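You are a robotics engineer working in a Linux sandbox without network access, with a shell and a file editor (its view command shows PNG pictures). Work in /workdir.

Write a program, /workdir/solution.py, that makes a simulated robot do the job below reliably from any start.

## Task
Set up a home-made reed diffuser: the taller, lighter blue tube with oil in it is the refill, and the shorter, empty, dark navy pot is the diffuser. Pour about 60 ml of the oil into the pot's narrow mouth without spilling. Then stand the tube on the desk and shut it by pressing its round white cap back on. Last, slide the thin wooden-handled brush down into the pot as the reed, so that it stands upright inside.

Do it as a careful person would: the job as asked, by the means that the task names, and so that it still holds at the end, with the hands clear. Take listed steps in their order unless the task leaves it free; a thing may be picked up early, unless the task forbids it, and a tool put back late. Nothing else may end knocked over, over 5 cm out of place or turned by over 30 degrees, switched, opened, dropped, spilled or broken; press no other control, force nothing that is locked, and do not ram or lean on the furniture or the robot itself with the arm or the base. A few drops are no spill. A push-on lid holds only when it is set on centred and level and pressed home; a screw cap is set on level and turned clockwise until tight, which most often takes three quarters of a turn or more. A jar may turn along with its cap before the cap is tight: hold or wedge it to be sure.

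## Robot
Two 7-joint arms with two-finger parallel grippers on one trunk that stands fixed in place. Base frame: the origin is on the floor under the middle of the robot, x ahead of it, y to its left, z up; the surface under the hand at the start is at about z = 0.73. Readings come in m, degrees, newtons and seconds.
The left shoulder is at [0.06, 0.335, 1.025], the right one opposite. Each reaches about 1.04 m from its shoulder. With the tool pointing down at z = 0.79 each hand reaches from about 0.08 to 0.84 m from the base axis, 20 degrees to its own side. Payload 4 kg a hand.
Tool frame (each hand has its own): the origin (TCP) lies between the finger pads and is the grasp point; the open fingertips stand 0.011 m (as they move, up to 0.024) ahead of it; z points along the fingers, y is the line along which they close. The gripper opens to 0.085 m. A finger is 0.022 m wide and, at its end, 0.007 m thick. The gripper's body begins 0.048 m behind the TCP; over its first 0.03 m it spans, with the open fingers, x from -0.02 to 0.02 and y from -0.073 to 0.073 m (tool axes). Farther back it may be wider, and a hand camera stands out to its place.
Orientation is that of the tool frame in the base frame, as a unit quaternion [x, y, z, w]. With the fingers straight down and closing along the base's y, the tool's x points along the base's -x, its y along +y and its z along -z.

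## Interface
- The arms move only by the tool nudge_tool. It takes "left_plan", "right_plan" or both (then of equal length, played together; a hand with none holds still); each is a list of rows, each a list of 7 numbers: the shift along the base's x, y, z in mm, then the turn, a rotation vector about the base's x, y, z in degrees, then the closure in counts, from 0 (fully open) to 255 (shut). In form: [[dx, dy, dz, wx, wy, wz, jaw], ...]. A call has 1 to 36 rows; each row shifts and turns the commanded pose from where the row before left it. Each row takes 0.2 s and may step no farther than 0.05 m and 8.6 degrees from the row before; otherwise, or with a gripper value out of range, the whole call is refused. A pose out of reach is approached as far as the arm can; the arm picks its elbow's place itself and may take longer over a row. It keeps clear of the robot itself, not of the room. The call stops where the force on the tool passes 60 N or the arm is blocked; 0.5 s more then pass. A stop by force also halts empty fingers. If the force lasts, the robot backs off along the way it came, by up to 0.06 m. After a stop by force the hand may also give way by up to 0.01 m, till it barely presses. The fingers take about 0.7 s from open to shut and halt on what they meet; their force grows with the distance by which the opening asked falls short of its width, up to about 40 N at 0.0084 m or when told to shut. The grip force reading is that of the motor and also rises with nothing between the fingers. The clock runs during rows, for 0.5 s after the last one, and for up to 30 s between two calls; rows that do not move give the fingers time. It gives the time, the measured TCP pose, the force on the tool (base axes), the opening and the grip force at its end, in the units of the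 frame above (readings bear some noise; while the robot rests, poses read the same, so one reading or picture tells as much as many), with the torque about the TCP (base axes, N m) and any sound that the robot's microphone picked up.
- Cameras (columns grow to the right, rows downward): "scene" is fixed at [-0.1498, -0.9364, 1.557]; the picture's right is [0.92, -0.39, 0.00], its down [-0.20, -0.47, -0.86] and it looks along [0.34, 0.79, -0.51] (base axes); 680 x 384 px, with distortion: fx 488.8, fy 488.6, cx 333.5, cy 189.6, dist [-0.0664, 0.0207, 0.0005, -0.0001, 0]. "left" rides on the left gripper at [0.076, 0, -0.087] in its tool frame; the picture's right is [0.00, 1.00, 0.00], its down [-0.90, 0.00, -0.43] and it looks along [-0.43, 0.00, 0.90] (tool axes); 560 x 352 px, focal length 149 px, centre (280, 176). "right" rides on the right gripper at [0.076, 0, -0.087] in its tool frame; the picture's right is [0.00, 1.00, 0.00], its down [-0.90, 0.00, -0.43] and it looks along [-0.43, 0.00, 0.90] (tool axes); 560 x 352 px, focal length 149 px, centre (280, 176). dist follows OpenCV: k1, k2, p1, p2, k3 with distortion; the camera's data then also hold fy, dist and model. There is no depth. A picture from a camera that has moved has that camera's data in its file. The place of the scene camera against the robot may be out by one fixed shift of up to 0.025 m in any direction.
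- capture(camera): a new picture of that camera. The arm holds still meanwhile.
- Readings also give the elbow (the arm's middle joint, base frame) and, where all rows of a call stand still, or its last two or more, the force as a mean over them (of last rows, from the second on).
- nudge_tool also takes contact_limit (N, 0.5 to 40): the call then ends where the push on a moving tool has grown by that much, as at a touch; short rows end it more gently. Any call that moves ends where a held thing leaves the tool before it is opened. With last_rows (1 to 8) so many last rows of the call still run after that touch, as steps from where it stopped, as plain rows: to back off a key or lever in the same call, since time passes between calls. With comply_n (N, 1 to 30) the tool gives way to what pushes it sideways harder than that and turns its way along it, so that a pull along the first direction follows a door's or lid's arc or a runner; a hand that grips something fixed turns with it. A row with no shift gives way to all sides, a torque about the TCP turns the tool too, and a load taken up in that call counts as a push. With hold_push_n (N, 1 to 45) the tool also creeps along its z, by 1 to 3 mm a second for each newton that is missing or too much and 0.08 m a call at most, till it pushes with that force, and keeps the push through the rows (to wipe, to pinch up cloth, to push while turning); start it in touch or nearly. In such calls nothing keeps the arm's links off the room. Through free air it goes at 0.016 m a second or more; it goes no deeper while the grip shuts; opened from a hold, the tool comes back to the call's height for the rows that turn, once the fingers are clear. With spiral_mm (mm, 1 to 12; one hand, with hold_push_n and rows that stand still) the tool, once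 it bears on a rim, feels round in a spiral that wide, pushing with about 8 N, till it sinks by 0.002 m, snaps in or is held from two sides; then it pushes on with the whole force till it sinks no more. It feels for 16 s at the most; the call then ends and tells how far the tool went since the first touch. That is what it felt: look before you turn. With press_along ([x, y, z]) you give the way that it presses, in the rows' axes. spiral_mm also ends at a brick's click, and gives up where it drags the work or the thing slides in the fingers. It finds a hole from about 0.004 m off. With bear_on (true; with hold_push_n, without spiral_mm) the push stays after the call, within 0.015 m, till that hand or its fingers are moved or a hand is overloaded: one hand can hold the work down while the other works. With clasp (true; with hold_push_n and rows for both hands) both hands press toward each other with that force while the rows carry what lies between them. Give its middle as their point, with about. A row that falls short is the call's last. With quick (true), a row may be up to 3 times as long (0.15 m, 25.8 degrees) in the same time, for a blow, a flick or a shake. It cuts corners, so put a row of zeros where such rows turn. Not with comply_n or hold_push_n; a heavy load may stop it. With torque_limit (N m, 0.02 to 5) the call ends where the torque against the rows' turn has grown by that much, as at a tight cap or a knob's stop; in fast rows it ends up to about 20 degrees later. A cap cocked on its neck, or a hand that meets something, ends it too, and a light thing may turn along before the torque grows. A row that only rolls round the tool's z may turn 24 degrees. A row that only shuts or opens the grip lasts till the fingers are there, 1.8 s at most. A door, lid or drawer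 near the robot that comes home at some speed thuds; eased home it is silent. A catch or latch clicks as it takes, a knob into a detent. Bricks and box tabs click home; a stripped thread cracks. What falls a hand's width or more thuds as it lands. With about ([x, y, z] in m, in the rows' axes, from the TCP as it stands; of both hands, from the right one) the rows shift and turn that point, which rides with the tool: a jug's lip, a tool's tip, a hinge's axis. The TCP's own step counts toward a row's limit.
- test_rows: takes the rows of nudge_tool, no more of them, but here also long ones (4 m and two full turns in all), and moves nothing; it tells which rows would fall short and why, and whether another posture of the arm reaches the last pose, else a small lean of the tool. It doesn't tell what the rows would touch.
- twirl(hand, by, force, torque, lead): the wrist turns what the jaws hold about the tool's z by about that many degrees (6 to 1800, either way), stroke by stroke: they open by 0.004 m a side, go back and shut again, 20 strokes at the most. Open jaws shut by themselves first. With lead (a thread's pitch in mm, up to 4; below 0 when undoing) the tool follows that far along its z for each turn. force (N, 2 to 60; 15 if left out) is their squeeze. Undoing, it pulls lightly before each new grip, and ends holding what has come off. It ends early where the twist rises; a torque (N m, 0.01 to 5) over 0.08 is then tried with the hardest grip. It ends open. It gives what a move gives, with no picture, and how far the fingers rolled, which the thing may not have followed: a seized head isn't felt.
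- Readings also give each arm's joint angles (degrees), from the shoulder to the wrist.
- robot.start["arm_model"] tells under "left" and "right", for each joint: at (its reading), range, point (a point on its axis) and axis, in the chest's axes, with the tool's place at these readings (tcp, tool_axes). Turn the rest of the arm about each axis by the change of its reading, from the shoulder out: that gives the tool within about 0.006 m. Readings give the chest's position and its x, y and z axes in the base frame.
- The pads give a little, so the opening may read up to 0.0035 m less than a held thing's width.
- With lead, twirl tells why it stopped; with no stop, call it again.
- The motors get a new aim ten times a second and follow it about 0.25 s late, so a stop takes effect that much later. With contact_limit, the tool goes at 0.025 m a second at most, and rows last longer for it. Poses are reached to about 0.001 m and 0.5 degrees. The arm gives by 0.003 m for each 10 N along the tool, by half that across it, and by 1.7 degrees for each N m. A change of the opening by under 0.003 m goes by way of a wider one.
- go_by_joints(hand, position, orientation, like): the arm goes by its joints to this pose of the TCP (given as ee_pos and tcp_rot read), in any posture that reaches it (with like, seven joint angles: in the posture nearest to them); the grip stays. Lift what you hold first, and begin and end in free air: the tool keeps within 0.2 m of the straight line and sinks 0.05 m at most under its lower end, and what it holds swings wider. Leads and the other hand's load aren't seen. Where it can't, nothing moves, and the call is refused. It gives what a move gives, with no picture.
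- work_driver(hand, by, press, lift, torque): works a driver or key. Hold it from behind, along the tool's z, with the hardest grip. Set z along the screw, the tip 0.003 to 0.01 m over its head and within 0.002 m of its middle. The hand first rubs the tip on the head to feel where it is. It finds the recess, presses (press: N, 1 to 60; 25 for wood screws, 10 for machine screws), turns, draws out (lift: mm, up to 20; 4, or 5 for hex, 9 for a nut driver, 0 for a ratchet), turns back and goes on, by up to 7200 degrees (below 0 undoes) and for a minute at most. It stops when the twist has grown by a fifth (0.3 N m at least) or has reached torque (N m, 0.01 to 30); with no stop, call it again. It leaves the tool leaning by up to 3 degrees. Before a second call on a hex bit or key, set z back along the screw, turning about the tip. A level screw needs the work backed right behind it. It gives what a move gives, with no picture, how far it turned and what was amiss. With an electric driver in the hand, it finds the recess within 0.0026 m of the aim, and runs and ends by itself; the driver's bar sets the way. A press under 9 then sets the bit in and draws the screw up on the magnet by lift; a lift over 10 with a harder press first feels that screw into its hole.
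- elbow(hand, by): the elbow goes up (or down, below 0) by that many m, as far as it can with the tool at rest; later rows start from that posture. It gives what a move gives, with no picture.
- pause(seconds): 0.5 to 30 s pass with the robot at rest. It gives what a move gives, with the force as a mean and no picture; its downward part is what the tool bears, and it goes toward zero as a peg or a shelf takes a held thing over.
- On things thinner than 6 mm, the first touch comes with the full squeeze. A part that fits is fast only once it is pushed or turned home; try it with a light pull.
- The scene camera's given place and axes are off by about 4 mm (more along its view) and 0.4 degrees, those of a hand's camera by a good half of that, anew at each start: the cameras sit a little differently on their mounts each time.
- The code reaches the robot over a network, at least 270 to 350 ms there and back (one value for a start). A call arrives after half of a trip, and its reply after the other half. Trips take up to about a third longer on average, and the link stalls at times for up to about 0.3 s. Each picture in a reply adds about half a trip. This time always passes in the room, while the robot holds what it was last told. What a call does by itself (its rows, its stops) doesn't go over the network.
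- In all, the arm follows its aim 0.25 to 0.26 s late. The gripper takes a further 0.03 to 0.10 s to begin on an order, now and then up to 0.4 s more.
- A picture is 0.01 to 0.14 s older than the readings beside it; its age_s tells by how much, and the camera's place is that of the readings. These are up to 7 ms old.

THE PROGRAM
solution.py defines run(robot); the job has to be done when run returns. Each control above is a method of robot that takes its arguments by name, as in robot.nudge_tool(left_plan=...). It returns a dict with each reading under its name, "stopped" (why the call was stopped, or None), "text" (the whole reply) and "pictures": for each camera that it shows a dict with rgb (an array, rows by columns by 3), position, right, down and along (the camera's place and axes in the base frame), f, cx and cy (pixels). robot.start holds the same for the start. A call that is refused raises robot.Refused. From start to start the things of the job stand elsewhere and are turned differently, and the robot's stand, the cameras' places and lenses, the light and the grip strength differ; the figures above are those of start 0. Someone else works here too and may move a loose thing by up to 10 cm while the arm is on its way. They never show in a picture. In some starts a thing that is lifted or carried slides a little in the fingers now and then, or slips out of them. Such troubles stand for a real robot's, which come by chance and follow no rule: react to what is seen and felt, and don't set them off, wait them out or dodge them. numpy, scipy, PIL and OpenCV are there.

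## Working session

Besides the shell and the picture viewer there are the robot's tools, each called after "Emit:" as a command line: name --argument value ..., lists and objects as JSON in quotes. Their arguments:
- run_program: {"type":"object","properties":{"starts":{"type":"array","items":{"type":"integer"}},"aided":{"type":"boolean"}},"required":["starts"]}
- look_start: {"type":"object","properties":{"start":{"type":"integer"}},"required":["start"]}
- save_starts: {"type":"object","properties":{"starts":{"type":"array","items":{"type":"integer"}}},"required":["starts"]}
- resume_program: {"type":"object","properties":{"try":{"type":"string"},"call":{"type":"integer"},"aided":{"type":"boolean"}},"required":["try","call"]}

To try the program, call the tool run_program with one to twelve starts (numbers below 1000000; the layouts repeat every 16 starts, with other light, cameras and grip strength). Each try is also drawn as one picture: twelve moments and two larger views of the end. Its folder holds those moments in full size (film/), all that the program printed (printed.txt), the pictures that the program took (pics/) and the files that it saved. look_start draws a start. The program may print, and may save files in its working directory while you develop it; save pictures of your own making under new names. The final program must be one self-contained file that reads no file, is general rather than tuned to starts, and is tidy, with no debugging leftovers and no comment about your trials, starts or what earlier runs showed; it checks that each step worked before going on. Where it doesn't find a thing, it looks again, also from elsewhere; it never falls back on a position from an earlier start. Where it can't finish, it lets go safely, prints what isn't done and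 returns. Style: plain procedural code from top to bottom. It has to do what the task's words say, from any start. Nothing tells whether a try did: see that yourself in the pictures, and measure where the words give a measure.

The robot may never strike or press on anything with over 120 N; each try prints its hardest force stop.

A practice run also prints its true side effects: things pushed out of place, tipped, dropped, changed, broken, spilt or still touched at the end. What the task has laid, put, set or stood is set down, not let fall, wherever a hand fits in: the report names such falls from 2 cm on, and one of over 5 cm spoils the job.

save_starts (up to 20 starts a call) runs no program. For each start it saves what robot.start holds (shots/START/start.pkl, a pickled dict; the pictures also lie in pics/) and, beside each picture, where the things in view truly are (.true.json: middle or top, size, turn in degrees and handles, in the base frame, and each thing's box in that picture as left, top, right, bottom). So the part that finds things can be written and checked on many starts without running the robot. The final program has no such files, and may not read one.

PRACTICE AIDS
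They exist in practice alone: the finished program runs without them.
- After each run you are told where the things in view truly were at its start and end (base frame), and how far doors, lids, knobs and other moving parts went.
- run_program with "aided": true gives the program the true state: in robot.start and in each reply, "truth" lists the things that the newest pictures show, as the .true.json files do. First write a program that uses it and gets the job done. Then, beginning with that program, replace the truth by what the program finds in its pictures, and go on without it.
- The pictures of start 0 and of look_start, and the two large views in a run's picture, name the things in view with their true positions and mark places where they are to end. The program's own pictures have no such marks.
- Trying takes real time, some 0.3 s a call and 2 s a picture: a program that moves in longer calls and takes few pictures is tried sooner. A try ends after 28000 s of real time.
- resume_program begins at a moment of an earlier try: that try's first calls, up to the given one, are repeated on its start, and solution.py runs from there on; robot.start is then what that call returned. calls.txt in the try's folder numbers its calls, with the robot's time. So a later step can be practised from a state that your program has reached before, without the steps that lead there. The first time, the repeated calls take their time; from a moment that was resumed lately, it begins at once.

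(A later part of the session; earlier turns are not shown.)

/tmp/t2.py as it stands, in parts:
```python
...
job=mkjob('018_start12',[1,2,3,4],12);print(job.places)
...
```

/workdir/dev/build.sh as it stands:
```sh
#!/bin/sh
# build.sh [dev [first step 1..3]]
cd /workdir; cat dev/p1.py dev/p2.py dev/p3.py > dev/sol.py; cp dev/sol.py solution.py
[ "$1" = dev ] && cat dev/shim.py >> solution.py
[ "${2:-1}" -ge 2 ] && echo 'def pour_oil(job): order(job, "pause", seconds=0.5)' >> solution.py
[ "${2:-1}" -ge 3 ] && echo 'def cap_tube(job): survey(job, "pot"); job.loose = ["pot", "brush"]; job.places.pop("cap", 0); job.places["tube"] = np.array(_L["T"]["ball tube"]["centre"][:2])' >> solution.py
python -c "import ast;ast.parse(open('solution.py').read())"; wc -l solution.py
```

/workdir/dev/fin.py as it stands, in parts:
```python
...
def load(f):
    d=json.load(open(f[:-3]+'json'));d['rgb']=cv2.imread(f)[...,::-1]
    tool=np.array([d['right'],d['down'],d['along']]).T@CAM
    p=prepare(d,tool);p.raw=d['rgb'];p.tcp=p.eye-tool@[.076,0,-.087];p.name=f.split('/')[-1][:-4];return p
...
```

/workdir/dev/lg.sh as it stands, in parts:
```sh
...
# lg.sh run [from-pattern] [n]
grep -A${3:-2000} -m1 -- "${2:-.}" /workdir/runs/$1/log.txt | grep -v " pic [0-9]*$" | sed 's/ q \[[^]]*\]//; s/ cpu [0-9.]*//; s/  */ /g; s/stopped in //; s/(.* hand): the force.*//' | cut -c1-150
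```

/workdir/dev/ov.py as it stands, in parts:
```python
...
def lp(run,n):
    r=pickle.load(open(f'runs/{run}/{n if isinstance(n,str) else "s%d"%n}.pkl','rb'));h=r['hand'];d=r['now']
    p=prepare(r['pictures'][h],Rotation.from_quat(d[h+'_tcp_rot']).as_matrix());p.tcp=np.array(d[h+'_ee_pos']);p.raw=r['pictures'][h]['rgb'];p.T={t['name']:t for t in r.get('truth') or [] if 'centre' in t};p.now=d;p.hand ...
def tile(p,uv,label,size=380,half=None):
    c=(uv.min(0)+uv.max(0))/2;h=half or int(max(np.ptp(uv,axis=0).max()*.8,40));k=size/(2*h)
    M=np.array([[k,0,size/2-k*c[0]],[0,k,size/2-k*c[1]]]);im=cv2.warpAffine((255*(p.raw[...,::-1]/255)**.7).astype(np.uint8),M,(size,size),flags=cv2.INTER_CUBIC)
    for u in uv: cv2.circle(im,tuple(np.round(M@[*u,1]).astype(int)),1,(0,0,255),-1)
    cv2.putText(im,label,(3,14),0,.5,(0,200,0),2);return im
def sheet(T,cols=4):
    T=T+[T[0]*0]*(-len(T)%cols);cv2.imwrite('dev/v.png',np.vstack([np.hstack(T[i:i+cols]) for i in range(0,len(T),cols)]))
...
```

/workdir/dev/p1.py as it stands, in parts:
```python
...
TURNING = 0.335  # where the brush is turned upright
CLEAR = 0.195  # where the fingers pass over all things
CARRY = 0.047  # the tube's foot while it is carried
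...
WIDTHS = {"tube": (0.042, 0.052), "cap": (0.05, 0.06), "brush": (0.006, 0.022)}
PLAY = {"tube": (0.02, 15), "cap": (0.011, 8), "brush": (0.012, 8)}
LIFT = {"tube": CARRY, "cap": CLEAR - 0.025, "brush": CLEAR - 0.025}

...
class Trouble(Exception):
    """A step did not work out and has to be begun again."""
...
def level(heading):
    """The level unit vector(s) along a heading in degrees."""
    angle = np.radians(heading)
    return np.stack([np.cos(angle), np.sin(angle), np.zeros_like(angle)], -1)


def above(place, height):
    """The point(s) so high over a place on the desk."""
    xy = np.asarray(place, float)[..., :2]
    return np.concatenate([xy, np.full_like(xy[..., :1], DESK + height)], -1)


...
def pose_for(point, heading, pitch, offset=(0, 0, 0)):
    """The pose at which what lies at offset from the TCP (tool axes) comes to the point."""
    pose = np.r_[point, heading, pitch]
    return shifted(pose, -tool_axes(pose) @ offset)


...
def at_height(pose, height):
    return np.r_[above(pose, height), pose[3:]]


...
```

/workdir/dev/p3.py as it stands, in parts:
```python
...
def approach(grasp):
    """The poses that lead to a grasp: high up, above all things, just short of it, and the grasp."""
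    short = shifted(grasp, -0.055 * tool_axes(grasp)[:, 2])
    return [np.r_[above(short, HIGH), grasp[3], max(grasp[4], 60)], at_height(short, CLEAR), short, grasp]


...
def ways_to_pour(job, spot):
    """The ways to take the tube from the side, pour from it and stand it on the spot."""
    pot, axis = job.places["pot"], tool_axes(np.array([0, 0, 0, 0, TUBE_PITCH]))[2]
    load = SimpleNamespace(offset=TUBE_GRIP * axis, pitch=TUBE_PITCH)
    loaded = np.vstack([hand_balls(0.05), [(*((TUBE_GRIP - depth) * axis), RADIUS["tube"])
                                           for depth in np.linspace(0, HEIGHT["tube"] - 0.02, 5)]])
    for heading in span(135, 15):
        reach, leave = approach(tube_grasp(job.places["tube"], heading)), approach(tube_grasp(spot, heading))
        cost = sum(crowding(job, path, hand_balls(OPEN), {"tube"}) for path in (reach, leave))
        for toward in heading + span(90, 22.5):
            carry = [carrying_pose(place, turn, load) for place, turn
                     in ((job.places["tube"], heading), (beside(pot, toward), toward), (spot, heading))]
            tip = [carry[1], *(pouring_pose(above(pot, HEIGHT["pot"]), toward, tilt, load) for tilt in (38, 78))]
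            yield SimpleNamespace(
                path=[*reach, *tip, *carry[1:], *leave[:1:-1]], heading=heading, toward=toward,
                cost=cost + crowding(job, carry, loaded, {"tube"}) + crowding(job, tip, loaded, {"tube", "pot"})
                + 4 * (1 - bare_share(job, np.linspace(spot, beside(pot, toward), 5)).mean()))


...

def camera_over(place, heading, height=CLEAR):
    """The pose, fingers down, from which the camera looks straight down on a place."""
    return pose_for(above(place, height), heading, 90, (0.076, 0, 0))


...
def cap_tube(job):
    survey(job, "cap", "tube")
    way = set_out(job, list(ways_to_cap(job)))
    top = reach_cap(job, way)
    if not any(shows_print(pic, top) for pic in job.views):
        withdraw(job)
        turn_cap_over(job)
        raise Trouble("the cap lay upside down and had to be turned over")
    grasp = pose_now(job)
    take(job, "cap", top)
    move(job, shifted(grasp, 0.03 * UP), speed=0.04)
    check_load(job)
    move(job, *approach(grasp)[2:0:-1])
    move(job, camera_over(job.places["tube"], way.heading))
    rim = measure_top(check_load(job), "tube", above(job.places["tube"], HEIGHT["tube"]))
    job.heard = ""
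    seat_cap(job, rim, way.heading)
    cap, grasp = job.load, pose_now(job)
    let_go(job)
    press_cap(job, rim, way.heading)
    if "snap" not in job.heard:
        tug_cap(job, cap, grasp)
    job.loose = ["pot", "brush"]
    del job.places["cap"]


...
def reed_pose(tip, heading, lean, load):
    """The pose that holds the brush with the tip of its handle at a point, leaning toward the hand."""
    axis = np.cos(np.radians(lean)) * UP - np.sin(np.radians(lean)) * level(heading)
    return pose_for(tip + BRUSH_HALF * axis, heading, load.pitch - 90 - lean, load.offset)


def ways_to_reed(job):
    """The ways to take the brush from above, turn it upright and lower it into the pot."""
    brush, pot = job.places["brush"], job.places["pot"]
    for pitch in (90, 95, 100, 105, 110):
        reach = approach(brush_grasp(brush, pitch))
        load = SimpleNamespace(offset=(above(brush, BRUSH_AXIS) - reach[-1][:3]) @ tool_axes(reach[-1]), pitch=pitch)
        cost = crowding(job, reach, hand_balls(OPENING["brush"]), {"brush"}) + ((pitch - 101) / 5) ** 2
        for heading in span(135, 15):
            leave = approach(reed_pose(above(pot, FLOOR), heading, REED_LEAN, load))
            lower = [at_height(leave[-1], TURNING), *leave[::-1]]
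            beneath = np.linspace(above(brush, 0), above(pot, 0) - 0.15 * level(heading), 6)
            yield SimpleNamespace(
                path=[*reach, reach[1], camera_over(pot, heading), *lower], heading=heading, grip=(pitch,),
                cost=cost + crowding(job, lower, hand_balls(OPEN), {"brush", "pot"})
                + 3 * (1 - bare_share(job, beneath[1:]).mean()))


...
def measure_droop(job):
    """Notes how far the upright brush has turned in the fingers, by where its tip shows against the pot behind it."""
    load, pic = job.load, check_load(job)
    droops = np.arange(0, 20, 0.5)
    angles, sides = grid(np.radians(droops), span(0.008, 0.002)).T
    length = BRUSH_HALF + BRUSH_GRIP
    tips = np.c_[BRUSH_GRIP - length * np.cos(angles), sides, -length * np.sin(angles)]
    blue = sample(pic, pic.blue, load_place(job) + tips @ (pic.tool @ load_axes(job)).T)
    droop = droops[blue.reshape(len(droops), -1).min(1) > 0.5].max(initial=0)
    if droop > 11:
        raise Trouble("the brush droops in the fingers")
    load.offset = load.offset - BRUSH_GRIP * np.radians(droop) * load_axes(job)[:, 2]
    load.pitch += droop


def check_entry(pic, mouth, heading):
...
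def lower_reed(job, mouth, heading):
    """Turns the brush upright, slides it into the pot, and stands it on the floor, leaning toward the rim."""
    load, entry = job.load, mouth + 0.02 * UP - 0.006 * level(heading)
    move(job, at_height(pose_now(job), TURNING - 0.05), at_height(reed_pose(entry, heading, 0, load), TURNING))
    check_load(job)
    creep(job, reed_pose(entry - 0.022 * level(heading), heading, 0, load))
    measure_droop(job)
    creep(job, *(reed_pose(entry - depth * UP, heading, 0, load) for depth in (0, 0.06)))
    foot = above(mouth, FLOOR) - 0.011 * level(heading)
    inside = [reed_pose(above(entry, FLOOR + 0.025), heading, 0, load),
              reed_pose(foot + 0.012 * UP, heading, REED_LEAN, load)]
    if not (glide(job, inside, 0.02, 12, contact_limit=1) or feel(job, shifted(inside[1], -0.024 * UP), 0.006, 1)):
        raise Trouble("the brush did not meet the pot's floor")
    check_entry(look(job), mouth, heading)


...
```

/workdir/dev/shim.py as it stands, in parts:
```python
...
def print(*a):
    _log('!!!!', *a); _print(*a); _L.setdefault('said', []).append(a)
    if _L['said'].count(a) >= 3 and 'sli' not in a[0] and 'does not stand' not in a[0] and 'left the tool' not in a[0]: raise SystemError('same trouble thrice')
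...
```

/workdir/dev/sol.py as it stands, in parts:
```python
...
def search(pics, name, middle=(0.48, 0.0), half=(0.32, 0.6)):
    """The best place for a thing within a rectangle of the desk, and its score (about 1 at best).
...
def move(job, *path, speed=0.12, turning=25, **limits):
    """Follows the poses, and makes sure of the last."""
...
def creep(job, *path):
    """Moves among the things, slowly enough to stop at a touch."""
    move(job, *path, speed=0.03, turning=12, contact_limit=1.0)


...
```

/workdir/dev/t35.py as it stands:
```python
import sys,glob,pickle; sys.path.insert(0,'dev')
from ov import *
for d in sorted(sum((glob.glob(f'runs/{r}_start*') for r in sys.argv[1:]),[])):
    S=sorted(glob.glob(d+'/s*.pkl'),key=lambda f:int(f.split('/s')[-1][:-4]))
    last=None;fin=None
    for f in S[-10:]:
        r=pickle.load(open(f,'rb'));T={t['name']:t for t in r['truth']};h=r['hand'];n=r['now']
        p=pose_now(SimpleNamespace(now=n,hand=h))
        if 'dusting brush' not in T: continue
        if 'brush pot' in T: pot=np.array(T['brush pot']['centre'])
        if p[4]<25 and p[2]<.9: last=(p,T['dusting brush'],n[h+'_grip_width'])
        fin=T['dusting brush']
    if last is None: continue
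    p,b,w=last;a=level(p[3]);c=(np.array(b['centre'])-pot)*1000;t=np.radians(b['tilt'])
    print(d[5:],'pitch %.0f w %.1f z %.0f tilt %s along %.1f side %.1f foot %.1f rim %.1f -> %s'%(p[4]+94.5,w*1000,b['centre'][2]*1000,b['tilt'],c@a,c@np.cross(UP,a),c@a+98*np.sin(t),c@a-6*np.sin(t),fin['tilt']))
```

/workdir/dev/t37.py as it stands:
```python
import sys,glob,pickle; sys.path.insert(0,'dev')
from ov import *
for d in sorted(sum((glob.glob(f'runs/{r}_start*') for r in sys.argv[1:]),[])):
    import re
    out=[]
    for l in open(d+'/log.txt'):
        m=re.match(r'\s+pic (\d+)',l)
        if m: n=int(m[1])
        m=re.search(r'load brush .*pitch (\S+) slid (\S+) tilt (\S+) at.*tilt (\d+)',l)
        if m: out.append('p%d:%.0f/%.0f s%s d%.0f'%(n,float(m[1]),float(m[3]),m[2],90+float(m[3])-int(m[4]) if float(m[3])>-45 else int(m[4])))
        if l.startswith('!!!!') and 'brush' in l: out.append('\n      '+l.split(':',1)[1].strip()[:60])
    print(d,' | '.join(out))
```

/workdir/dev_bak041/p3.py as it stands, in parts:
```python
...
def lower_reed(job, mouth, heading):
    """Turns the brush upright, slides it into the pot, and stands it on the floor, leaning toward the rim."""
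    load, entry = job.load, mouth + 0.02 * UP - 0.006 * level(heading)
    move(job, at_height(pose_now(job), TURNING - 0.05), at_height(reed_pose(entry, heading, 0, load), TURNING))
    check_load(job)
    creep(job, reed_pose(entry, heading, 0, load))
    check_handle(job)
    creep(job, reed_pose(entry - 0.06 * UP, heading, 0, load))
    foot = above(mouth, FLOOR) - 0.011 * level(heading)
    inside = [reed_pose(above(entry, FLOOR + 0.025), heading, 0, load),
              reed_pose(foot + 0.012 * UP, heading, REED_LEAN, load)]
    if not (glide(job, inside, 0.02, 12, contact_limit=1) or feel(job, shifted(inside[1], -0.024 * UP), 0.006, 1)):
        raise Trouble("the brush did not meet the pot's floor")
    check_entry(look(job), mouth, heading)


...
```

```bash
cd /workdir; python dev/t35.py 042; python dev/t37.py 042; grep DROOP runs/042_*/log.txt; for s in 76 45; do echo == $s; grep -n -m2 TILTED runs/042_start$s/log.txt; grep -n '!!!!' runs/042_start$s/log.txt | cut -c1-120; done
```

```text
042_start43 pitch 102 w 18.0 z 834 tilt 3 along -16.0 side 2.2 foot -10.8 rim -16.3 -> 6
042_start45 pitch 101 w 18.0 z 834 tilt 3 along -13.8 side -2.2 foot -8.6 rim -14.1 -> 7
042_start51 pitch 101 w 17.9 z 834 tilt 6 along -12.2 side 1.1 foot -1.9 rim -12.8 -> 7
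042_start63 pitch 101 w 18.1 z 834 tilt 4 along -15.5 side -0.0 foot -8.7 rim -15.9 -> 6
042_start69 pitch 102 w 18.0 z 834 tilt 6 along -12.0 side -1.9 foot -1.8 rim -12.6 -> 21
042_start70 pitch 101 w 18.0 z 833 tilt 8 along -6.7 side 0.4 foot 6.9 rim -7.5 -> 22
042_start71 pitch 101 w 18.0 z 834 tilt 6 along -13.1 side 1.5 foot -2.8 rim -13.7 -> 10
042_start76 pitch 106 w 17.9 z 834 tilt 5 along -11.5 side -2.0 foot -3.0 rim -12.1 -> 11
042_start84 pitch 101 w 18.4 z 833 tilt 9 along -13.0 side -2.1 foot 2.3 rim -13.9 -> 22
042_start87 pitch 102 w 17.9 z 834 tilt 3 along -13.5 side -1.3 foot -8.4 rim -13.8 -> 7
runs/042_start43 p46:100/0 s1.0 d1 | p47:100/-10 s2.0 d1 | p48:100/-90 s2.0 d1 | p49:100/-90 s2.0 d1
runs/042_start45 
      the brush is not in the fingers. | 
      the brush does not stand in the pot. | 
      a move was stopped in row 5 (right hand): the held thing lef | 
      the brush does not stand in the pot. | 
      a move was stopped in row 5 (right hand): the held thing lef | 
      the brush does not stand in the pot. | p69:100/0 s3.0 d1 | p70:100/-10 s2.0 d-1 | p71:100/-90 s2.0 d1 | p72:100/-90 s2.0 d1
runs/042_start51 p50:100/0 s2.0 d1 | p51:100/-10 s2.0 d0 | p52:100/-90 s2.0 d4 | p53:100/-90 s0.0 d3
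runs/042_start63 
      a move was stopped in row 5 (left hand): the held thing left | 
      the brush does not stand in the pot. | p52:100/0 s1.0 d0 | 
      a move was stopped in row 7 (left hand): the held thing left | 
      the brush does not stand in the pot. | p63:100/0 s0.5 d1 | 
      a move was stopped in row 7 (left hand): the held thing left | 
      the brush does not stand in the pot. | p74:100/0 s1.0 d1 | p75:100/-10 s2.0 d0 | p76:100/-91 s0.0 d2 | p77:100/-90 s0.5 d1
runs/042_start69 p49:100/0 s0.5 d0 | p50:100/-10 s1.0 d1 | p51:100/-90 s0.5 d4 | p52:100/-90 s0.0 d3
runs/042_start70 p47:100/0 s0.0 d1 | p48:100/-10 s3.5 d0 | p49:100/-90 s2.5 d5 | p50:100/-90 s1.0 d5
runs/042_start71 p68:100/0 s1.5 d1 | p69:100/-10 s1.5 d0 | p70:100/-90 s1.0 d3 | p71:100/-90 s1.0 d3
runs/042_start76 
      neither hand has a clear way. | 
      the brush does not stand in the pot. | p60:105/-0 s1.5 d1 | p61:105/-14 s1.0 d2 | p62:105/-90 s0.5 d2 | p63:105/-90 s0.5 d2
runs/042_start84 p42:100/-0 s0.5 d5 | p43:100/-10 s0.5 d7 | p44:100/-90 s2.0 d6 | p45:100/-90 s1.5 d6
runs/042_start87 p35:100/0 s2.5 d1 | p36:100/-10 s4.0 d0 | p37:100/-90 s2.0 d1 | p38:100/-90 s2.5 d1
runs/042_start43/log.txt:     DROOP 0.0
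runs/042_start45/log.txt:     DROOP 0.0
runs/042_start51/log.txt:     DROOP 0.0
runs/042_start63/log.txt:     DROOP 0.0
runs/042_start69/log.txt:     DROOP 0.0
runs/042_start70/log.txt:     DROOP 0.0
runs/042_start71/log.txt:     DROOP 0.0
runs/042_start76/log.txt:     DROOP 0.0
runs/042_start84/log.txt:     DROOP 0.0
runs/042_start87/log.txt:     DROOP 0.0
== 76
336:  TILTED tube TRUE [0.455, -0.011, 0.756] tilt 89
344:  TILTED tube TRUE [0.455, -0.011, 0.756] tilt 89
225:!!!! While getting clear: a move was stopped in row 16 (right hand): the held thing left the tool; the commanded pos
241:!!!! While bringing the brush to the pot: neither hand has a clear way.
258:!!!! While standing the brush in the pot: the brush does not stand in the pot.
== 45
380:  TILTED tube TRUE [0.354, 0.159, 0.756] tilt 89
389:  TILTED tube TRUE [0.354, 0.159, 0.756] tilt 89
227:!!!! While bringing the brush to the pot: the brush is not in the fingers.
246:!!!! While standing the brush in the pot: the brush does not stand in the pot.
276:!!!! While bringing the brush to the pot: a move was stopped in row 5 (right hand): the held thing left the tool; th
295:!!!! While standing the brush in the pot: the brush does not stand in the pot.
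325:!!!! While bringing the brush to the pot: a move was stopped in row 5 (right hand): the held thing left the tool; th
344:!!!! While standing the brush in the pot: the brush does not stand in the pot.
```

```bash
cd /workdir && f(){ sed -n "$2p" runs/042_start$1/log.txt | sed 's/ cpu [0-9.]*//; s/  */ /g' | cut -c1-170; }; echo 76; f 76 '285,338'; echo; echo 45; f 45 '352,382'
```

```text
76
 c163 t388 nudge r [ 452.2 -187. 756.9 -92. 105.1] w39.2 F [-0.5, 0.5, -0.2] q [1, 41, -11, 117, -21, 21, -81] 
 c164 t390 nudge r [ 452.3 -187. 756.9 -92. 105.1] w13.2 F [0.07, -0.09, -0.29] q [1, 41, -11, 116, -21, 21, -81] 
 c165 t392 nudge r [ 452.3 -187. 756.9 -92. 105.1] w9.8 F [-0.04, 0.04, -0.01] q [1, 41, -11, 116, -21, 21, -81] 
 c166 t393 nudge r [ 452.3 -187. 756.9 -92. 105.1] w9.8 F [0.2, 0.21, 0.16] q [1, 41, -11, 116, -21, 21, -81] 
 pic 52
 ferrule -20.0 sup 0.03
 NOFIT brush [ 0.8 -1. 22.5] pitch 105.1 slid 0.0 tilt 0.0 at [ 453.5 -182. 735. ] TRUE [0.453, -0.184, 0.734] tilt 89
 c168 t398 nudge r [ 453. -187.5 927.1 -92. 105.1] w9.8 F [-0.2, -0.3, -0.4] q [5, 21, -5, 107, -17, 50, -91] 
 c169 t402 nudge r [ 400.8 -274.9 927. -3.2 104.8] w9.8 F [-0.5, 0.6, -0.3] q [-8, 25, -21, 102, 5, 69, -18] 
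 c170 t411 nudge r [ 400.1 -275.1 769.2 -2.7 104.9] w9.8 F [0.0, -0.6, -0.3] q [-5, 42, -17, 111, 12, 44, -22] 
 c171 t414 nudge r [ 400.5 -275.1 756.7 -2.7 104.9] w9.8 F [1.1, -0.1, 0.2] q [-4, 44, -16, 111, 12, 42, -22] STOP stopped in row 12 (right hand): the force on the tool c
 pic 53
 ferrule -4.0 sup 0.11
 NOFIT brush [ 0.8 -1. 22.5] pitch 105.1 slid 0.0 tilt -0.2 at [ 395.6 -273.9 734.8] TRUE [0.397, -0.275, 0.734] tilt 89
 c173 t416 nudge r [ 400.5 -275.1 756.7 -2.7 104.9] w38.7 F [0.27, 0.14, -0.07] q [-4, 44, -16, 111, 12, 42, -22] 
 c174 t419 nudge r [ 415. -275.3 810.2 -2.7 104.8] w38.7 F [-0.8, -0.3, -0.9] q [-6, 38, -18, 107, 10, 52, -20] 
 c175 t422 nudge r [ 415.2 -275. 1100.1 -2.7 104.8] w38.7 F [0.0, -0.6, 0.6] q [-7, 18, -20, 77, 2, 100, -15] 
 c176 t424 nudge r [ 415.2 -275. 1099.6 -2.7 104.9] w84.7 F [-0.09, 0.27, 0.05] q [-7, 18, -20, 77, 2, 100, -15] 
 c177 t427 go_by r [ 359.6 -170. 1099.6 -0.1 89.9] w84.7 F [-0.6, 0.9, 0.0] q [25, 4, -4, 93, 0, 83, -28] 
 pic 54
 c179 t432 go_by l [ 359.5 170.1 1099.9 0. 89.8] w85.1 F [0.7, 0.2, -1.0] q [24, 4, -4, 93, 0, 83, -28] 
 pic 55
 c181 t435 go_by r [ 540. -300.4 1100.2 0.1 90. ] w84.7 F [0.3, -0.4, -0.2] q [10, 23, 11, 67, -5, 90, 0] 
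 pic 56
 c183 t438 go_by l [ 540. 300.2 1099.6 -0.1 89.8] w85.1 F [0.0, 0.1, -0.5] q [10, 23, 11, 68, -4, 90, 0] 
 pic 57
 search pot [ 365.5 -117.5] [] 0.95 TRUE [0.364, -0.116, 0.785] tilt 0
 search brush [ 399. -275.5] [177.4] 1.14 TRUE [0.397, -0.275, 0.734] tilt 89
 WAY 3.01 (room 2.01) left [ 72.2 52.9 -4.6 14.9 18.7 106.7 114.1] {'heading': -120.0, 'grip': [105]}
 WAY 3.33 (room 0.99) left [ 67.5 56.9 -59.9 13.8 69.2 111.5 108.3] {'heading': -90.0, 'grip': [105]}
 c185 t444 go_by r [ 399.5 -579.9 1099.8 -0.2 89.8] w84.7 F [0.0, -0.6, 0.1] q [-36, 15, 1, 79, 0, 86, 36] 
 c186 t451 go_by l [ 323.6 -272.1 1100.4 177.3 105. ] w85.1 F [0.0, -0.3, 0.1] q [72, 53, -6, 15, 20, 106, 114] 
 test_rows every row is in reach
 c188 t453 nudge l [ 323.5 -272.1 1100.1 177.4 105. ] w39.4 F [0.05, 0.26, 0.07] q [72, 53, -6, 15, 20, 106, 114] 
 c189 t456 nudge l [ 322.8 -272.2 924.6 177.3 104.9] w39.4 F [-0.3, 0.1, 0.4] q [71, 50, -6, 54, 19, 72, 103] 
 pic 58
 search brush [ 396.5 -272.5] [177.] 1.18 TRUE [0.397, -0.275, 0.734] tilt 89
 c191 t462 nudge l [ 321.4 -268.2 808.5 177.3 104.9] w39.4 F [-0.1, 0.1, 0.4] q [71, 56, -5, 64, 22, 57, 98] 
 pic 59
 search brush [ 396. -272.] [175.9] 1.18 TRUE [0.397, -0.275, 0.734] tilt 89
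 c193 t466 nudge l [ 335.2 -266.7 767.2 175.8 104.9] w39.4 F [-0.4, 0.0, 0.0] q [70, 59, -4, 64, 21, 53, 100] 
 c194 t469 nudge l [ 334.9 -268.1 754.7 175.8 104.9] w39.4 F [0.2, 0.0, 0.8] q [70, 60, -4, 64, 22, 52, 100] STOP stopped in row 14 (left hand): the force on the tool cha
 c195 t471 nudge l [ 334.7 -268. 756.8 175.8 104.9] w39.4 F [-0.1, -0.4, -0.1] q [70, 60, -4, 64, 22, 52, 100] 
 c196 t473 nudge l [ 334.7 -267.9 756.6 175.8 104.9] w17.9 F [-0.1, 0.08, -0.02] q [70, 60, -4, 64, 22, 52, 100] 
 c197 t474 nudge l [ 334.7 -267.6 786.5 175.8 104.8] w17.9 F [0.1, -0.4, -0.8] q [70, 58, -4, 64, 22, 55, 100] 
 pic 60
 ferrule -1.5 sup 1.47
 load brush [-55.2 0.3 37.1] pitch 104.9 slid 1.5 tilt -0.1 at [ 397.5 -271.8 764.8] TRUE [0.398, -0.273, 0.764] tilt 89
 c199 t477 nudge l [ 321.3 -267.4 925.6 175.8 104.8] w17.9 F [0.1, 0.0, 0.0] q [70, 49, -7, 56, 20, 72, 104] 
 c200 t481 nudge l [ 403.6 -51.5 925.2 -120. 90.5] w17.9 F [0.0, -0.4, -0.4] q [50, 34, 3, 83, -2, 64, 73] 
 pic 61
 TILTED tube TRUE [0.455, -0.011, 0.756] tilt 89
 ferrule 2.5 sup 1.45
 load brush [-52.8 0.3 36.5] pitch 104.9 slid 1.0 tilt -14.4 at [429.8 -5.2 889.2] TRUE [0.431, -0.004, 0.885] tilt 74

45
 pic 65
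 c209 t508 go_by l [ 540.5 300.4 1099.7 0. 90.1] w85.3 F [0.7, 1.2, 0.2] q [9, 23, 10, 67, -4, 90, 0] 
 pic 66
 search pot [413.5 339. ] [] 0.96 TRUE [0.41, 0.336, 0.785] tilt 0
 search brush [ 443. -246.5] [91.9] 1.18 TRUE [0.44, -0.248, 0.734] tilt 89
 WAY 1.65 (room 0.22) right [27.3 16.3 -1.5 78. 9.3 90.2 62.7] {'heading': 60.0, 'grip': [100]}
 WAY 2.04 (room 0.74) left [ 56.5 37.4 21.5 46.6 -23.9 87.5 -133.3] {'heading': 105.0, 'grip': [105]}
 c211 t514 go_by l [ 399.5 579.9 1099.9 0. 90. ] w85.3 F [-0.5, -0.1, -0.8] q [-36, 15, 1, 79, 0, 86, 37] 
 c212 t519 go_by r [ 440.9 -177.5 1100. 91.7 100. ] w85.3 F [0.0, 0.1, 0.5] q [26, 16, -4, 78, 10, 90, 62] 
 test_rows every row is in reach
 c214 t521 nudge r [ 441. -177.6 1100.1 91.7 99.9] w39.8 F [0.12, -0.02, 0.02] q [26, 16, -4, 78, 10, 90, 62] 
 c215 t524 nudge r [ 441.1 -177.5 925.2 91.7 100. ] w39.8 F [-0.7, -0.2, 0.5] q [27, 24, -2, 100, 11, 60, 57] 
 pic 67
 search brush [ 439.5 -243.5] [91.9] 1.15 TRUE [0.44, -0.248, 0.734] tilt 89
 c217 t530 nudge r [ 436.6 -173.3 809.3 91.7 100. ] w39.8 F [0.1, 0.0, 0.1] q [28, 36, -1, 108, 14, 42, 51] 
 pic 68
 search brush [ 440.5 -243. ] [91.5] 1.07 TRUE [0.44, -0.248, 0.734] tilt 89
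 c219 t534 nudge r [ 439.2 -184.3 767.8 91.7 100. ] w39.8 F [-1.1, 0.6, 0.2] q [28, 40, 1, 110, 15, 35, 52] 
 c220 t537 nudge r [ 439.2 -183.9 754.1 91.7 99.9] w39.8 F [0.4, 0.8, 1.0] q [29, 42, 1, 110, 15, 33, 51] STOP stopped in row 14 (right hand): the force on the tool chang
 c221 t539 nudge r [ 438.3 -181.7 755.6 91.7 99.9] w39.8 F [0.1, 0.3, 0.0] q [29, 42, 1, 110, 15, 33, 51] 
 c222 t541 nudge r [ 438.4 -181.8 755.9 91.7 99.9] w18.0 F [-0.05, 0.12, 0.12] q [29, 42, 1, 110, 15, 33, 51] 
 c223 t542 nudge r [ 438.1 -181.8 785.3 91.7 99.9] w18.0 F [0.1, 0.5, 0.0] q [28, 38, 0, 110, 14, 37, 52] 
 pic 69
 ferrule -3.0 sup 1.44
 load brush [-59.7 0.3 31.6] pitch 99.9 slid 3.0 tilt 0.0 at [ 440.3 -246. 764.4] TRUE [0.439, -0.248, 0.764] tilt 89
 c225 t545 nudge r [ 438.6 -172.4 926.4 91.8 100. ] w18.0 F [-0.1, -0.6, -0.1] q [27, 24, -3, 100, 12, 61, 56] 
 c226 t550 nudge r [375.4 271.6 923.4 60. 90.1] w18.0 F [-0.2, 0.3, -0.5] q [62, 60, 0, 30, 0, 90, -2] thud 
 pic 70
 TILTED tube TRUE [0.354, 0.159, 0.756] tilt 89
 ferrule 1.0 sup 1.55
 load brush [-58.7 0.3 31.5] pitch 99.9 slid 2.0 tilt -9.8 at [346.1 220.6 892.1] TRUE [0.345, 0.219, 0.891] tilt 81
```

```bash
cd /workdir; cat > dev/t38.py <<'E'
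import sys; sys.path.insert(0,'dev')
from ov import *
T=[]
for run,n,lab in [(43,49,'d1'),(51,53,'d3'),(69,52,'d3'),(70,50,'d5'),(71,71,'d3'),(76,63,'105 d2'),(84,45,'d6'),(87,38,'d1')]:
    p=lp(f'042_start{run}',n)
    T.append(tile(p,np.array([[280.,255]]),f'{run} p{n} {lab}',half=75))
sheet(T)
E
python dev/t38.py; python dev/t40.py 042
```

```text
runs/042_start43 49 pitch 99.9 true 1 measured 0.0 far rim 14.7; with -18: far 20.0 near 4.4
runs/042_start45 72 pitch 99.9 true 1 measured 0.0 far rim 14.9; with -18: far 20.3 near 4.7
runs/042_start51 53 pitch 99.9 true 3 measured 0.0 far rim 14.3; with -18: far 19.6 near 4.2
runs/042_start63 77 pitch 100.1 true 1 measured 0.0 far rim 15.2; with -18: far 20.5 near 4.9
runs/042_start69 52 pitch 100.1 true 3 measured 0.0 far rim 15.1; with -18: far 20.5 near 4.9
runs/042_start70 50 pitch 99.9 true 5 measured 0.0 far rim 14.9; with -18: far 20.2 near 4.7
runs/042_start71 71 pitch 99.9 true 3 measured 0.0 far rim 15.0; with -18: far 20.3 near 4.8
runs/042_start76 63 pitch 104.9 true 2 measured 0.0 far rim 15.0; with -18: far 20.4 near 4.8
runs/042_start84 45 pitch 100.0 true 6 measured 0.0 far rim 14.9; with -18: far 20.2 near 4.7
runs/042_start87 38 pitch 99.9 true 1 measured 0.0 far rim 14.6; with -18: far 20.0 near 4.4
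```

View /workdir/dev/v.png

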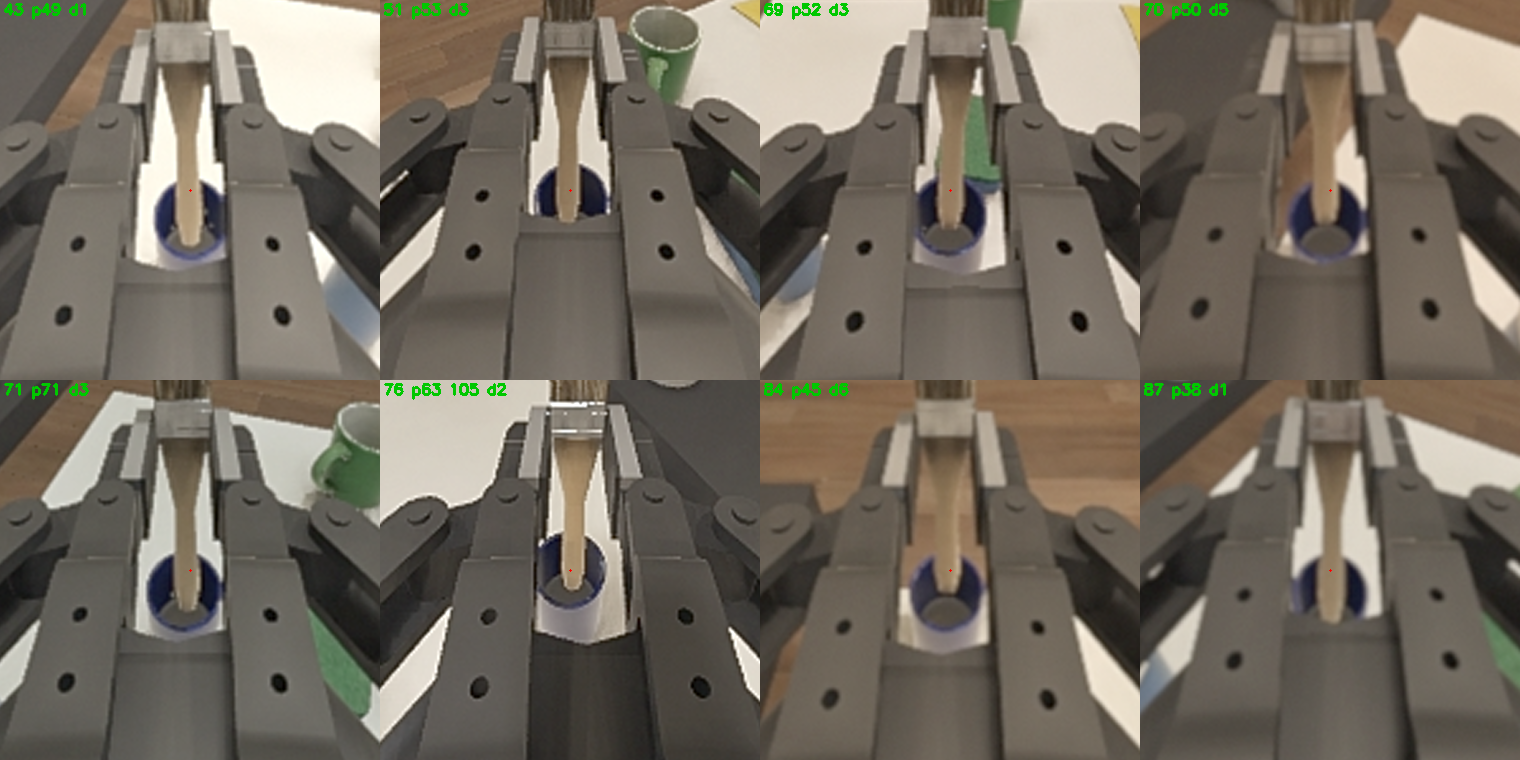

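```bash
cd /workdir && g(){ grep -B$3 -A$4 -m1 "$2" runs/042_start$1/log.txt | grep -v " pic [0-9]*$\| fit[0-9]" | sed 's/ q \[[^]]*\]//; s/ cpu [0-9.]*//; s/  */ /g' | cut -c1-160; }; echo 70; g 70 "While pouring" 14 16; echo 71; g 71 "While pouring.*row 8" 16 14; echo; grep -h -B1 "While pouring.*slipped" runs/042_start{71,69,51}/log.txt | grep load | sed 's/  */ /g'
```

```text
70
 OIL pot 62.643498179171345
 load tube [ 56.1 -0.7 -33.7] pitch 30.0 slid 0.8 tilt 0.7 at [356.2 -31.2 912.3] TRUE [0.356, -0.03, 0.841] tilt 0
 OIL tube 89.02847714309404
 OIL est 62.6
 c43 t125 nudge r [387.9 0.4 846.7 131.1 30. ] w48.2 F [-0.4, 0.3, -1.2] 
 load tube [ 56. -0.8 -33.1] pitch 29.9 slid 0.5 tilt 0.1 at [387.6 -0.7 911.7] TRUE [0.387, 0.001, 0.841] tilt 0
 c45 t128 nudge r [403. 15. 846.9 125.1 29.9] w49.6 F [0.3, 0.4, 0.2] STOP stopped in row 6 (right hand): the force on the tool changed by as much as was asked;
!!!! While pouring the oil and standing the tube on the desk: a move was stopped in row 6 (right hand): the force on the tool changed by as much as was asked; t
 load tube [22. -0.5 -5.7] pitch 29.5 slid 43.8 tilt 0.4 at [399.2 19.7 868.8] TRUE [0.399, 0.021, 0.797] tilt 0
 c47 t131 nudge r [403. 15.7 852.3 124.7 30.1] w48.4 F [-0.5, -0.4, -1.3] 
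 c48 t132 nudge r [403.5 15.1 853. 125.3 29.3] w48.4 F [-0.6, -0.1, -0.6] 
 c49 t134 nudge r [403.4 15.4 846.8 125.1 29.3] w48.4 F [-0.5, -0.5, 1.4] STOP stopped in row 8 (right hand): the force on the tool changed by as much as was as
 load tube [22.2 -0.7 -5.7] pitch 29.4 slid 43.7 tilt -0.2 at [399.4 19.8 868.9] TRUE [0.399, 0.022, 0.798] tilt 1
 c51 t138 nudge r [403.4 15.4 846.8 125.1 29.3] w85.1 F [0.0, -0.07, 0.01] 
 c52 t140 nudge r [431.4 -24.7 873.7 125.2 29.5] w85.1 F [-0.7, -0.4, 0.5] 
 c53 t143 nudge r [ 430.9 -24.6 1100. 124.8 60. ] w85.1 F [-0.5, 0.0, -0.7] 
 c54 t144 nudge r [ 430.9 -24.7 1099.9 124.8 59.9] w85.1 F [0.24, 0.19, -0.02] 
 c55 t152 go_by r [ 360.1 -169.6 1099.9 0.1 89.8] w85.1 F [-0.5, -0.4, -0.3] 
71
 c76 t199 nudge l [456. -63.4 803.2 30.1 30.2] w85.0 F [-0.5, 0.7, 0.6] 
 top tube [456.7 -63. 863.1] TRUE [0.457, -0.061, 0.797] tilt 0
 c78 t202 nudge l [455.8 -63.7 803.9 30.1 30.4] w48.2 F [0.03, 0.08, 0.56] 
 load tube [ 51.9 2.1 -28.9] pitch 30.3 slid 2.2 tilt 0.1 at [458. -64.8 863.2] TRUE [0.458, -0.063, 0.798] tilt 0
 c80 t205 nudge l [456.3 -62.8 850.5 30. 30.3] w48.2 F [-0.1, -1.4, -1.0] 
 load tube [ 51.9 1.7 -28.8] pitch 30.2 slid 1.9 tilt 0.2 at [458.5 -63.7 909.9] TRUE [0.458, -0.062, 0.844] tilt 1
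 c82 t209 nudge l [439.2 -35.3 851.5 30. 30.3] w49.1 F [-0.5, -0.7, -0.2] STOP stopped in row 8 (left hand): the force on the tool changed by as much as was ask
!!!! While pouring the oil and standing the tube on the desk: a move was stopped in row 8 (left hand): the force on the tool changed by as much as was asked; th
 load tube [15.7 1.4 2.7] pitch 30.0 slid 48.0 tilt 0.3 at [448.8 -31.4 863.7] TRUE [0.449, -0.03, 0.798] tilt 0
 c84 t211 nudge l [439.2 -35.3 856.3 30. 30.5] w48.0 F [-0.9, -0.1, -2.4] 
 c85 t213 nudge l [439.3 -35.2 857.5 30. 30.4] w48.0 F [0.7, -0.7, -1.8] 
 c86 t215 nudge l [439.8 -35.2 851.6 30.1 29.9] w48.0 F [-0.6, -0.2, 0.4] STOP stopped in row 7 (left hand): the force on the tool changed by as much as was ask
 load tube [15.4 1.4 2.6] pitch 29.7 slid 48.1 tilt 0.2 at [449. -31.4 863.7] TRUE [0.449, -0.03, 0.798] tilt 0
 c88 t218 nudge l [439.8 -35.2 851.5 30.1 29.9] w84.8 F [0.18, -0.03, -0.03] 
 c89 t220 nudge l [397.9 -59.9 879. 30.1 29.9] w84.8 F [0.0, -0.4, -0.1] 
 c90 t223 nudge l [ 397.8 -58.6 1100. 29.9 60.1] w84.8 F [-1.1, 0.3, -0.1] 

 load tube [16.8 1.6 1. ] pitch 28.8 slid 46.0 tilt 1.2 at [455.8 -64.2 864. ] TRUE [0.455, -0.063, 0.798] tilt 1
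 load tube [11.1 2. -5. ] pitch 29.7 slid 47.1 tilt 0.3 at [457.4 -62.8 863.4] TRUE [0.457, -0.061, 0.798] tilt 0
 load tube [ 37.8 0.1 -23. ] pitch 30.6 slid 20.0 tilt -0.6 at [450.6 -60. 908. ] TRUE [0.453, -0.058, 0.837] tilt 1
 load tube [11.3 -0.6 -3.1] pitch 29.5 slid 46.8 tilt 0.6 at [490.2 -60.9 862.3] TRUE [0.487, -0.063, 0.798] tilt 0
```

```bash
cd /workdir && cat > dev/e34.py <<'E'
def rep(f,a,b):
    s=open(f).read(); assert s.count(a)==1,(a,s.count(a)); open(f,'w').write(s.replace(a,b))
f='dev/p1.py'
rep(f,'CLEAR = 0.195 ','OVERHEAD = 0.23  # where the brush passes over all things even if it droops\nCLEAR = 0.195 ')
rep(f,'"brush": CLEAR - 0.025','"brush": OVERHEAD - 0.025')
rep(f,'"brush": (0.012, 8)','"brush": (0.04, 14)')
f='dev/p3.py'
rep(f,'''def camera_over(place, heading, height=CLEAR):
    """The pose, fingers down, from which the camera looks straight down on a place."""
    return pose_for(above(place, height), heading, 90, (0.076, 0, 0))''','''def camera_over(place, heading, pitch=90, height=CLEAR):
    """The pose, fingers down, from which the camera looks down on a place."""
    return pose_for(above(place, height), heading, pitch, (0.076, 0, 0))''')
rep(f,'''            yield SimpleNamespace(
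                path=[*reach, reach[1], camera_over(pot, heading), *lower], heading=heading, grip=(pitch,),''','''            carry = [at_height(reach[2], OVERHEAD), camera_over(pot, heading, pitch, OVERHEAD)]
            yield SimpleNamespace(
                path=[*reach, *carry, *lower], heading=heading, grip=(pitch,),''')
rep(f,'''    move(job, *approach(grasp)[2:0:-1])
    move(job, camera_over(job.places["pot"], way.heading))''','''    move(job, at_height(approach(grasp)[2], OVERHEAD))
    move(job, camera_over(job.places["pot"], way.heading, job.load.pitch, OVERHEAD))''')
rep(f,'''    """Notes how far the upright brush has turned in the fingers, by where its tip shows against the pot behind it."""''',
'''    """Notes and returns how far the upright brush has turned in the fingers, by its tip against the pot's far wall."""''')
rep(f,'np.arange(0, 20, 0.5)','np.arange(0, 10, 0.5)')
rep(f,'''    if droop > 11:
        raise Trouble("the brush droops in the fingers")
''','')
rep(f,'''    load.pitch += droop
''','''    load.pitch += droop
    return droop
''')
rep(f,'''    creep(job, reed_pose(entry - 0.022 * level(heading), heading, 0, load))
    measure_droop(job)
''','''    creep(job, reed_pose(entry, heading, 0, load))
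    while measure_droop(job) > 3:
        creep(job, reed_pose(entry, heading, 0, load))
''')
rep(f,'((pitch - 101) / 5) ** 2','((pitch - 104) / 5) ** 2')
E
python dev/e34.py && sed -i 's/"brush": (0.04, 14)/"brush": (0.015, 14)/' dev/p1.py && dev/build.sh dev && cat dev/t36.py
```

```text
1333 solution.py
import sys; sys.path.insert(0,'dev')
from fin import *
from multiprocessing import Pool
def one(run):
    F=files(run);V=[load(f) for f in F[:4]];k=int(run.split('start')[1])%16
    S=pickle.load(open(f'shots/{k}/start.pkl','rb'))
    job=SimpleNamespace(views=V,places={n:search(V,n)[0] for n in ('tube','pot','cap','brush')},now=S,arms=S['arm_model'],stations=[])
    job.clutter=clutter_distances(job);spot=place_for_tube(job);t=job.places['tube']
    out='%2d spot %s d %3.0f pot %3.0f'%(k,np.round(spot[:2]*1000),np.linalg.norm(spot[:2]-t)*1000,np.linalg.norm(spot[:2]-job.places['pot'])*1000)
    c,h,q,w=ranked(job,list(ways_to_pour(job,spot)))[0];out+=' | pour %.1f/%.1f %s %d %d'%(c,w.cost,h[0],w.heading,w.toward)
    job.places['tube']=spot[:2]
    c,h,q,w=ranked(job,list(ways_to_cap(job)))[0];out+=' | cap %.1f/%.1f %s %d %d'%(c,w.cost,h[0],w.heading,w.pitch)
    del job.places['cap']
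    out+=' | tight %.1f'%tightness(job,job.places['brush'])
    if tightness(job,job.places['brush'])>12:
        aim=place_for_brush(job);c,h,q,w=ranked(job,list(ways_to_free(job,aim)))[0];out+=' free %s %.1f %s'%(aim*[1000,1000,1],c,w.grip*[1,1000,1]);job.places['brush']=aim
    c,h,q,w=ranked(job,list(ways_to_reed(job)))[0];out+=' | reed %.1f/%.1f %s %d p%d'%(c,w.cost,h[0],w.heading,w.grip[0])
    return out
runs=[f'038_start{n}' for n in range(80,89)]+[f'031_start{n}' for n in range(73,77)]+[f'038_start{n}' for n in range(77,80)]
with Pool(4) as p: print('\n'.join(p.map(one,runs)))
```

```bash
cd /workdir && python - <<'E'
def rep(f,a,b):
    s=open(f).read(); assert s.count(a)==1,(a,s.count(a)); open(f,'w').write(s.replace(a,b))
rep('dev/p3.py','''    move(job, at_height(approach(grasp)[2], OVERHEAD))
''','''    short = approach(grasp)[2]
    move(job, short, at_height(short, OVERHEAD))
''')
E
dev/build.sh dev; cat > dev/t41.py <<'E'
import sys,glob; sys.path.insert(0,'dev')
from ov import *
for d in sorted(sum((glob.glob(f'runs/{r}_start*') for r in sys.argv[1:]),[])):
    n=max(int(f.split('/s')[-1][:-4]) for f in glob.glob(d+'/s*.pkl'))
    V=[lp(d[5:],k) for k in range(n-3,n+1)]
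    t=[v.T['ball tube'] for v in V if 'ball tube' in v.T][0]
    print(d,t['centre'],search(V,'tube',np.array(t['centre'][:2]),(.12,.12)))
E
python dev/t41.py 042 041; time python dev/t36.py
```

```text
1334 solution.py
runs/041_start71 [0.377, -0.007, 0.797] (array([ 0.4, -0. ]), np.float32(0.47499272))
runs/041_start73 [0.436, -0.006, 0.797] (array([0.4, 0. ]), np.float32(0.42542282))
runs/041_start74 [0.396, 0.018, 0.797] (array([ 0.4, -0. ]), np.float32(0.4836663))
runs/041_start76 [0.501, -0.096, 0.797] (array([ 0.5, -0. ]), np.float32(0.4392147))
runs/041_start80 [0.476, -0.017, 0.797] (array([ 0.5, -0. ]), np.float32(0.393954))
runs/041_start84 [0.465, -0.051, 0.797] (array([ 0.5, -0. ]), np.float32(0.41304004))
runs/041_start85 [0.373, 0.015, 0.797] (array([ 0.4, -0. ]), np.float32(0.49912283))
runs/041_start86 [0.419, 0.016, 0.797] (array([ 0.4, -0. ]), np.float32(0.45557415))
runs/041_start87 [0.394, -0.011, 0.797] (array([0.4, 0. ]), np.float32(0.47197038))
runs/041_start88 [0.529, 0.006, 0.797] (array([ 0.5, -0. ]), np.float32(0.28284588))
runs/042_start43 [0.524, -0.051, 0.797] (array([ 0.5, -0.1]), np.float32(0.37296295))
runs/042_start45 [0.354, 0.159, 0.756] (array([0.4, 0.1]), np.float32(0.66201794))
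runs/042_start51 [0.482, 0.001, 0.797] (array([ 0.5, -0. ]), np.float32(0.33472174))
runs/042_start63 [0.474, -0.006, 0.797] (array([ 0.5, -0. ]), np.float32(0.36951873))
runs/042_start69 [0.391, 0.022, 0.797] (array([ 0.4, -0. ]), np.float32(0.49903646))
runs/042_start70 [0.42, 0.031, 0.797] (array([0.4, 0. ]), np.float32(0.45678756))
runs/042_start71 [0.376, -0.008, 0.797] (array([0.4, 0. ]), np.float32(0.47753307))
runs/042_start76 [0.455, -0.011, 0.756] (array([ 0.5, -0. ]), np.float32(0.59690535))
runs/042_start84 [0.474, -0.069, 0.797] (array([ 0.5, -0. ]), np.float32(0.39120412))
runs/042_start87 [0.392, -0.008, 0.797] (array([0.4, 0. ]), np.float32(0.47191283))
 0 spot [474.  -6.] d  67 pot 405 | pour 3.3/0.2 l 30 97 | cap 0.6/0.2 l 0 90 | tight 0.0 | reed 2.5/1.0 l 105 p105
 1 spot [499. -97.] d  63 pot 388 | pour 3.3/0.7 l 0 90 | cap 1.0/0.3 l 0 90 | tight 0.0 | reed 1.7/0.6 r 135 p105
 2 spot [407.   9.] d  67 pot 199 | pour 1.2/0.1 l 45 67 | cap 0.7/0.2 r 0 90 | tight 0.0 | reed 2.8/1.5 r 105 p100
 3 spot [468.  -9.] d  54 pot 215 | pour 1.7/0.6 l 30 52 | cap 0.8/0.3 l 0 90 | tight 0.1 | reed 2.3/1.2 l 60 p105
 4 spot [474. -72.] d  82 pot 399 | pour 1.9/0.7 r 105 127 | cap 0.9/0.2 l -180 90 | tight 0.1 | reed 3.0/1.3 r 135 p100
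 5 spot [373.  14.] d  72 pot 142 | pour 1.4/0.4 l 45 45 | cap 0.6/0.2 l -180 90 | tight 0.1 | reed 3.7/2.2 r 90 p100
 6 spot [418.  15.] d  50 pot 138 | pour 2.4/0.9 r 120 165 | cap 1.0/0.6 l -180 90 | tight 0.0 | reed 4.2/2.9 r 120 p100
 7 spot [379. -10.] d  92 pot 145 | pour 1.2/0.1 l 30 52 | cap 0.7/0.3 r 0 90 | tight 0.0 | reed 2.0/0.9 r 120 p105
 8 spot [529.   9.] d 106 pot 119 | pour 4.5/3.5 r 120 120 | cap 0.7/0.3 l 0 90 | tight 0.0 | reed 2.9/1.3 l 30 p100
 9 spot [432. -10.] d  54 pot 134 | pour 1.1/0.2 l 30 30 | cap 0.8/0.3 r 0 90 | tight 0.0 | reed 1.7/0.6 r 90 p105
10 spot [397.  20.] d  90 pot 149 | pour 1.2/0.2 r 120 120 | cap 0.7/0.3 l -180 90 | tight 0.0 | reed 4.3/1.9 r 0 p100
11 spot [529. -57.] d  20 pot 134 | pour 3.3/2.0 l -90 -112 | cap 0.8/0.3 r 0 90 | tight 0.3 | reed 3.2/2.0 r 105 p100
12 spot [498. -76.] d  70 pot 138 | pour 5.1/3.6 l -75 -120 | cap 6.3/5.8 l 15 60 | tight 264.1 free [ 373.5 -301.    45. ] 2.2 [ 90.  50. 180.] | reed 1.4/0.4 r 120 p105
13 spot [365.  60.] d  36 pot 272 | pour 1.4/0.1 l 60 82 | cap 0.6/0.2 l -180 90 | tight 0.0 | reed 3.0/1.2 l 105 p100
14 spot [501. -37.] d  81 pot 178 | pour 4.7/2.1 l 30 75 | cap 0.5/0.1 l 0 90 | tight 0.7 | reed 2.9/1.5 r 105 p105
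15 spot [467.  -9.] d  73 pot 347 | pour 2.2/1.0 l 30 75 | cap 0.6/0.2 l 0 90 | tight 0.0 | reed 2.1/1.0 l 75 p105
real	0m58.675s
user	1m52.215s
sys	0m3.385s
```

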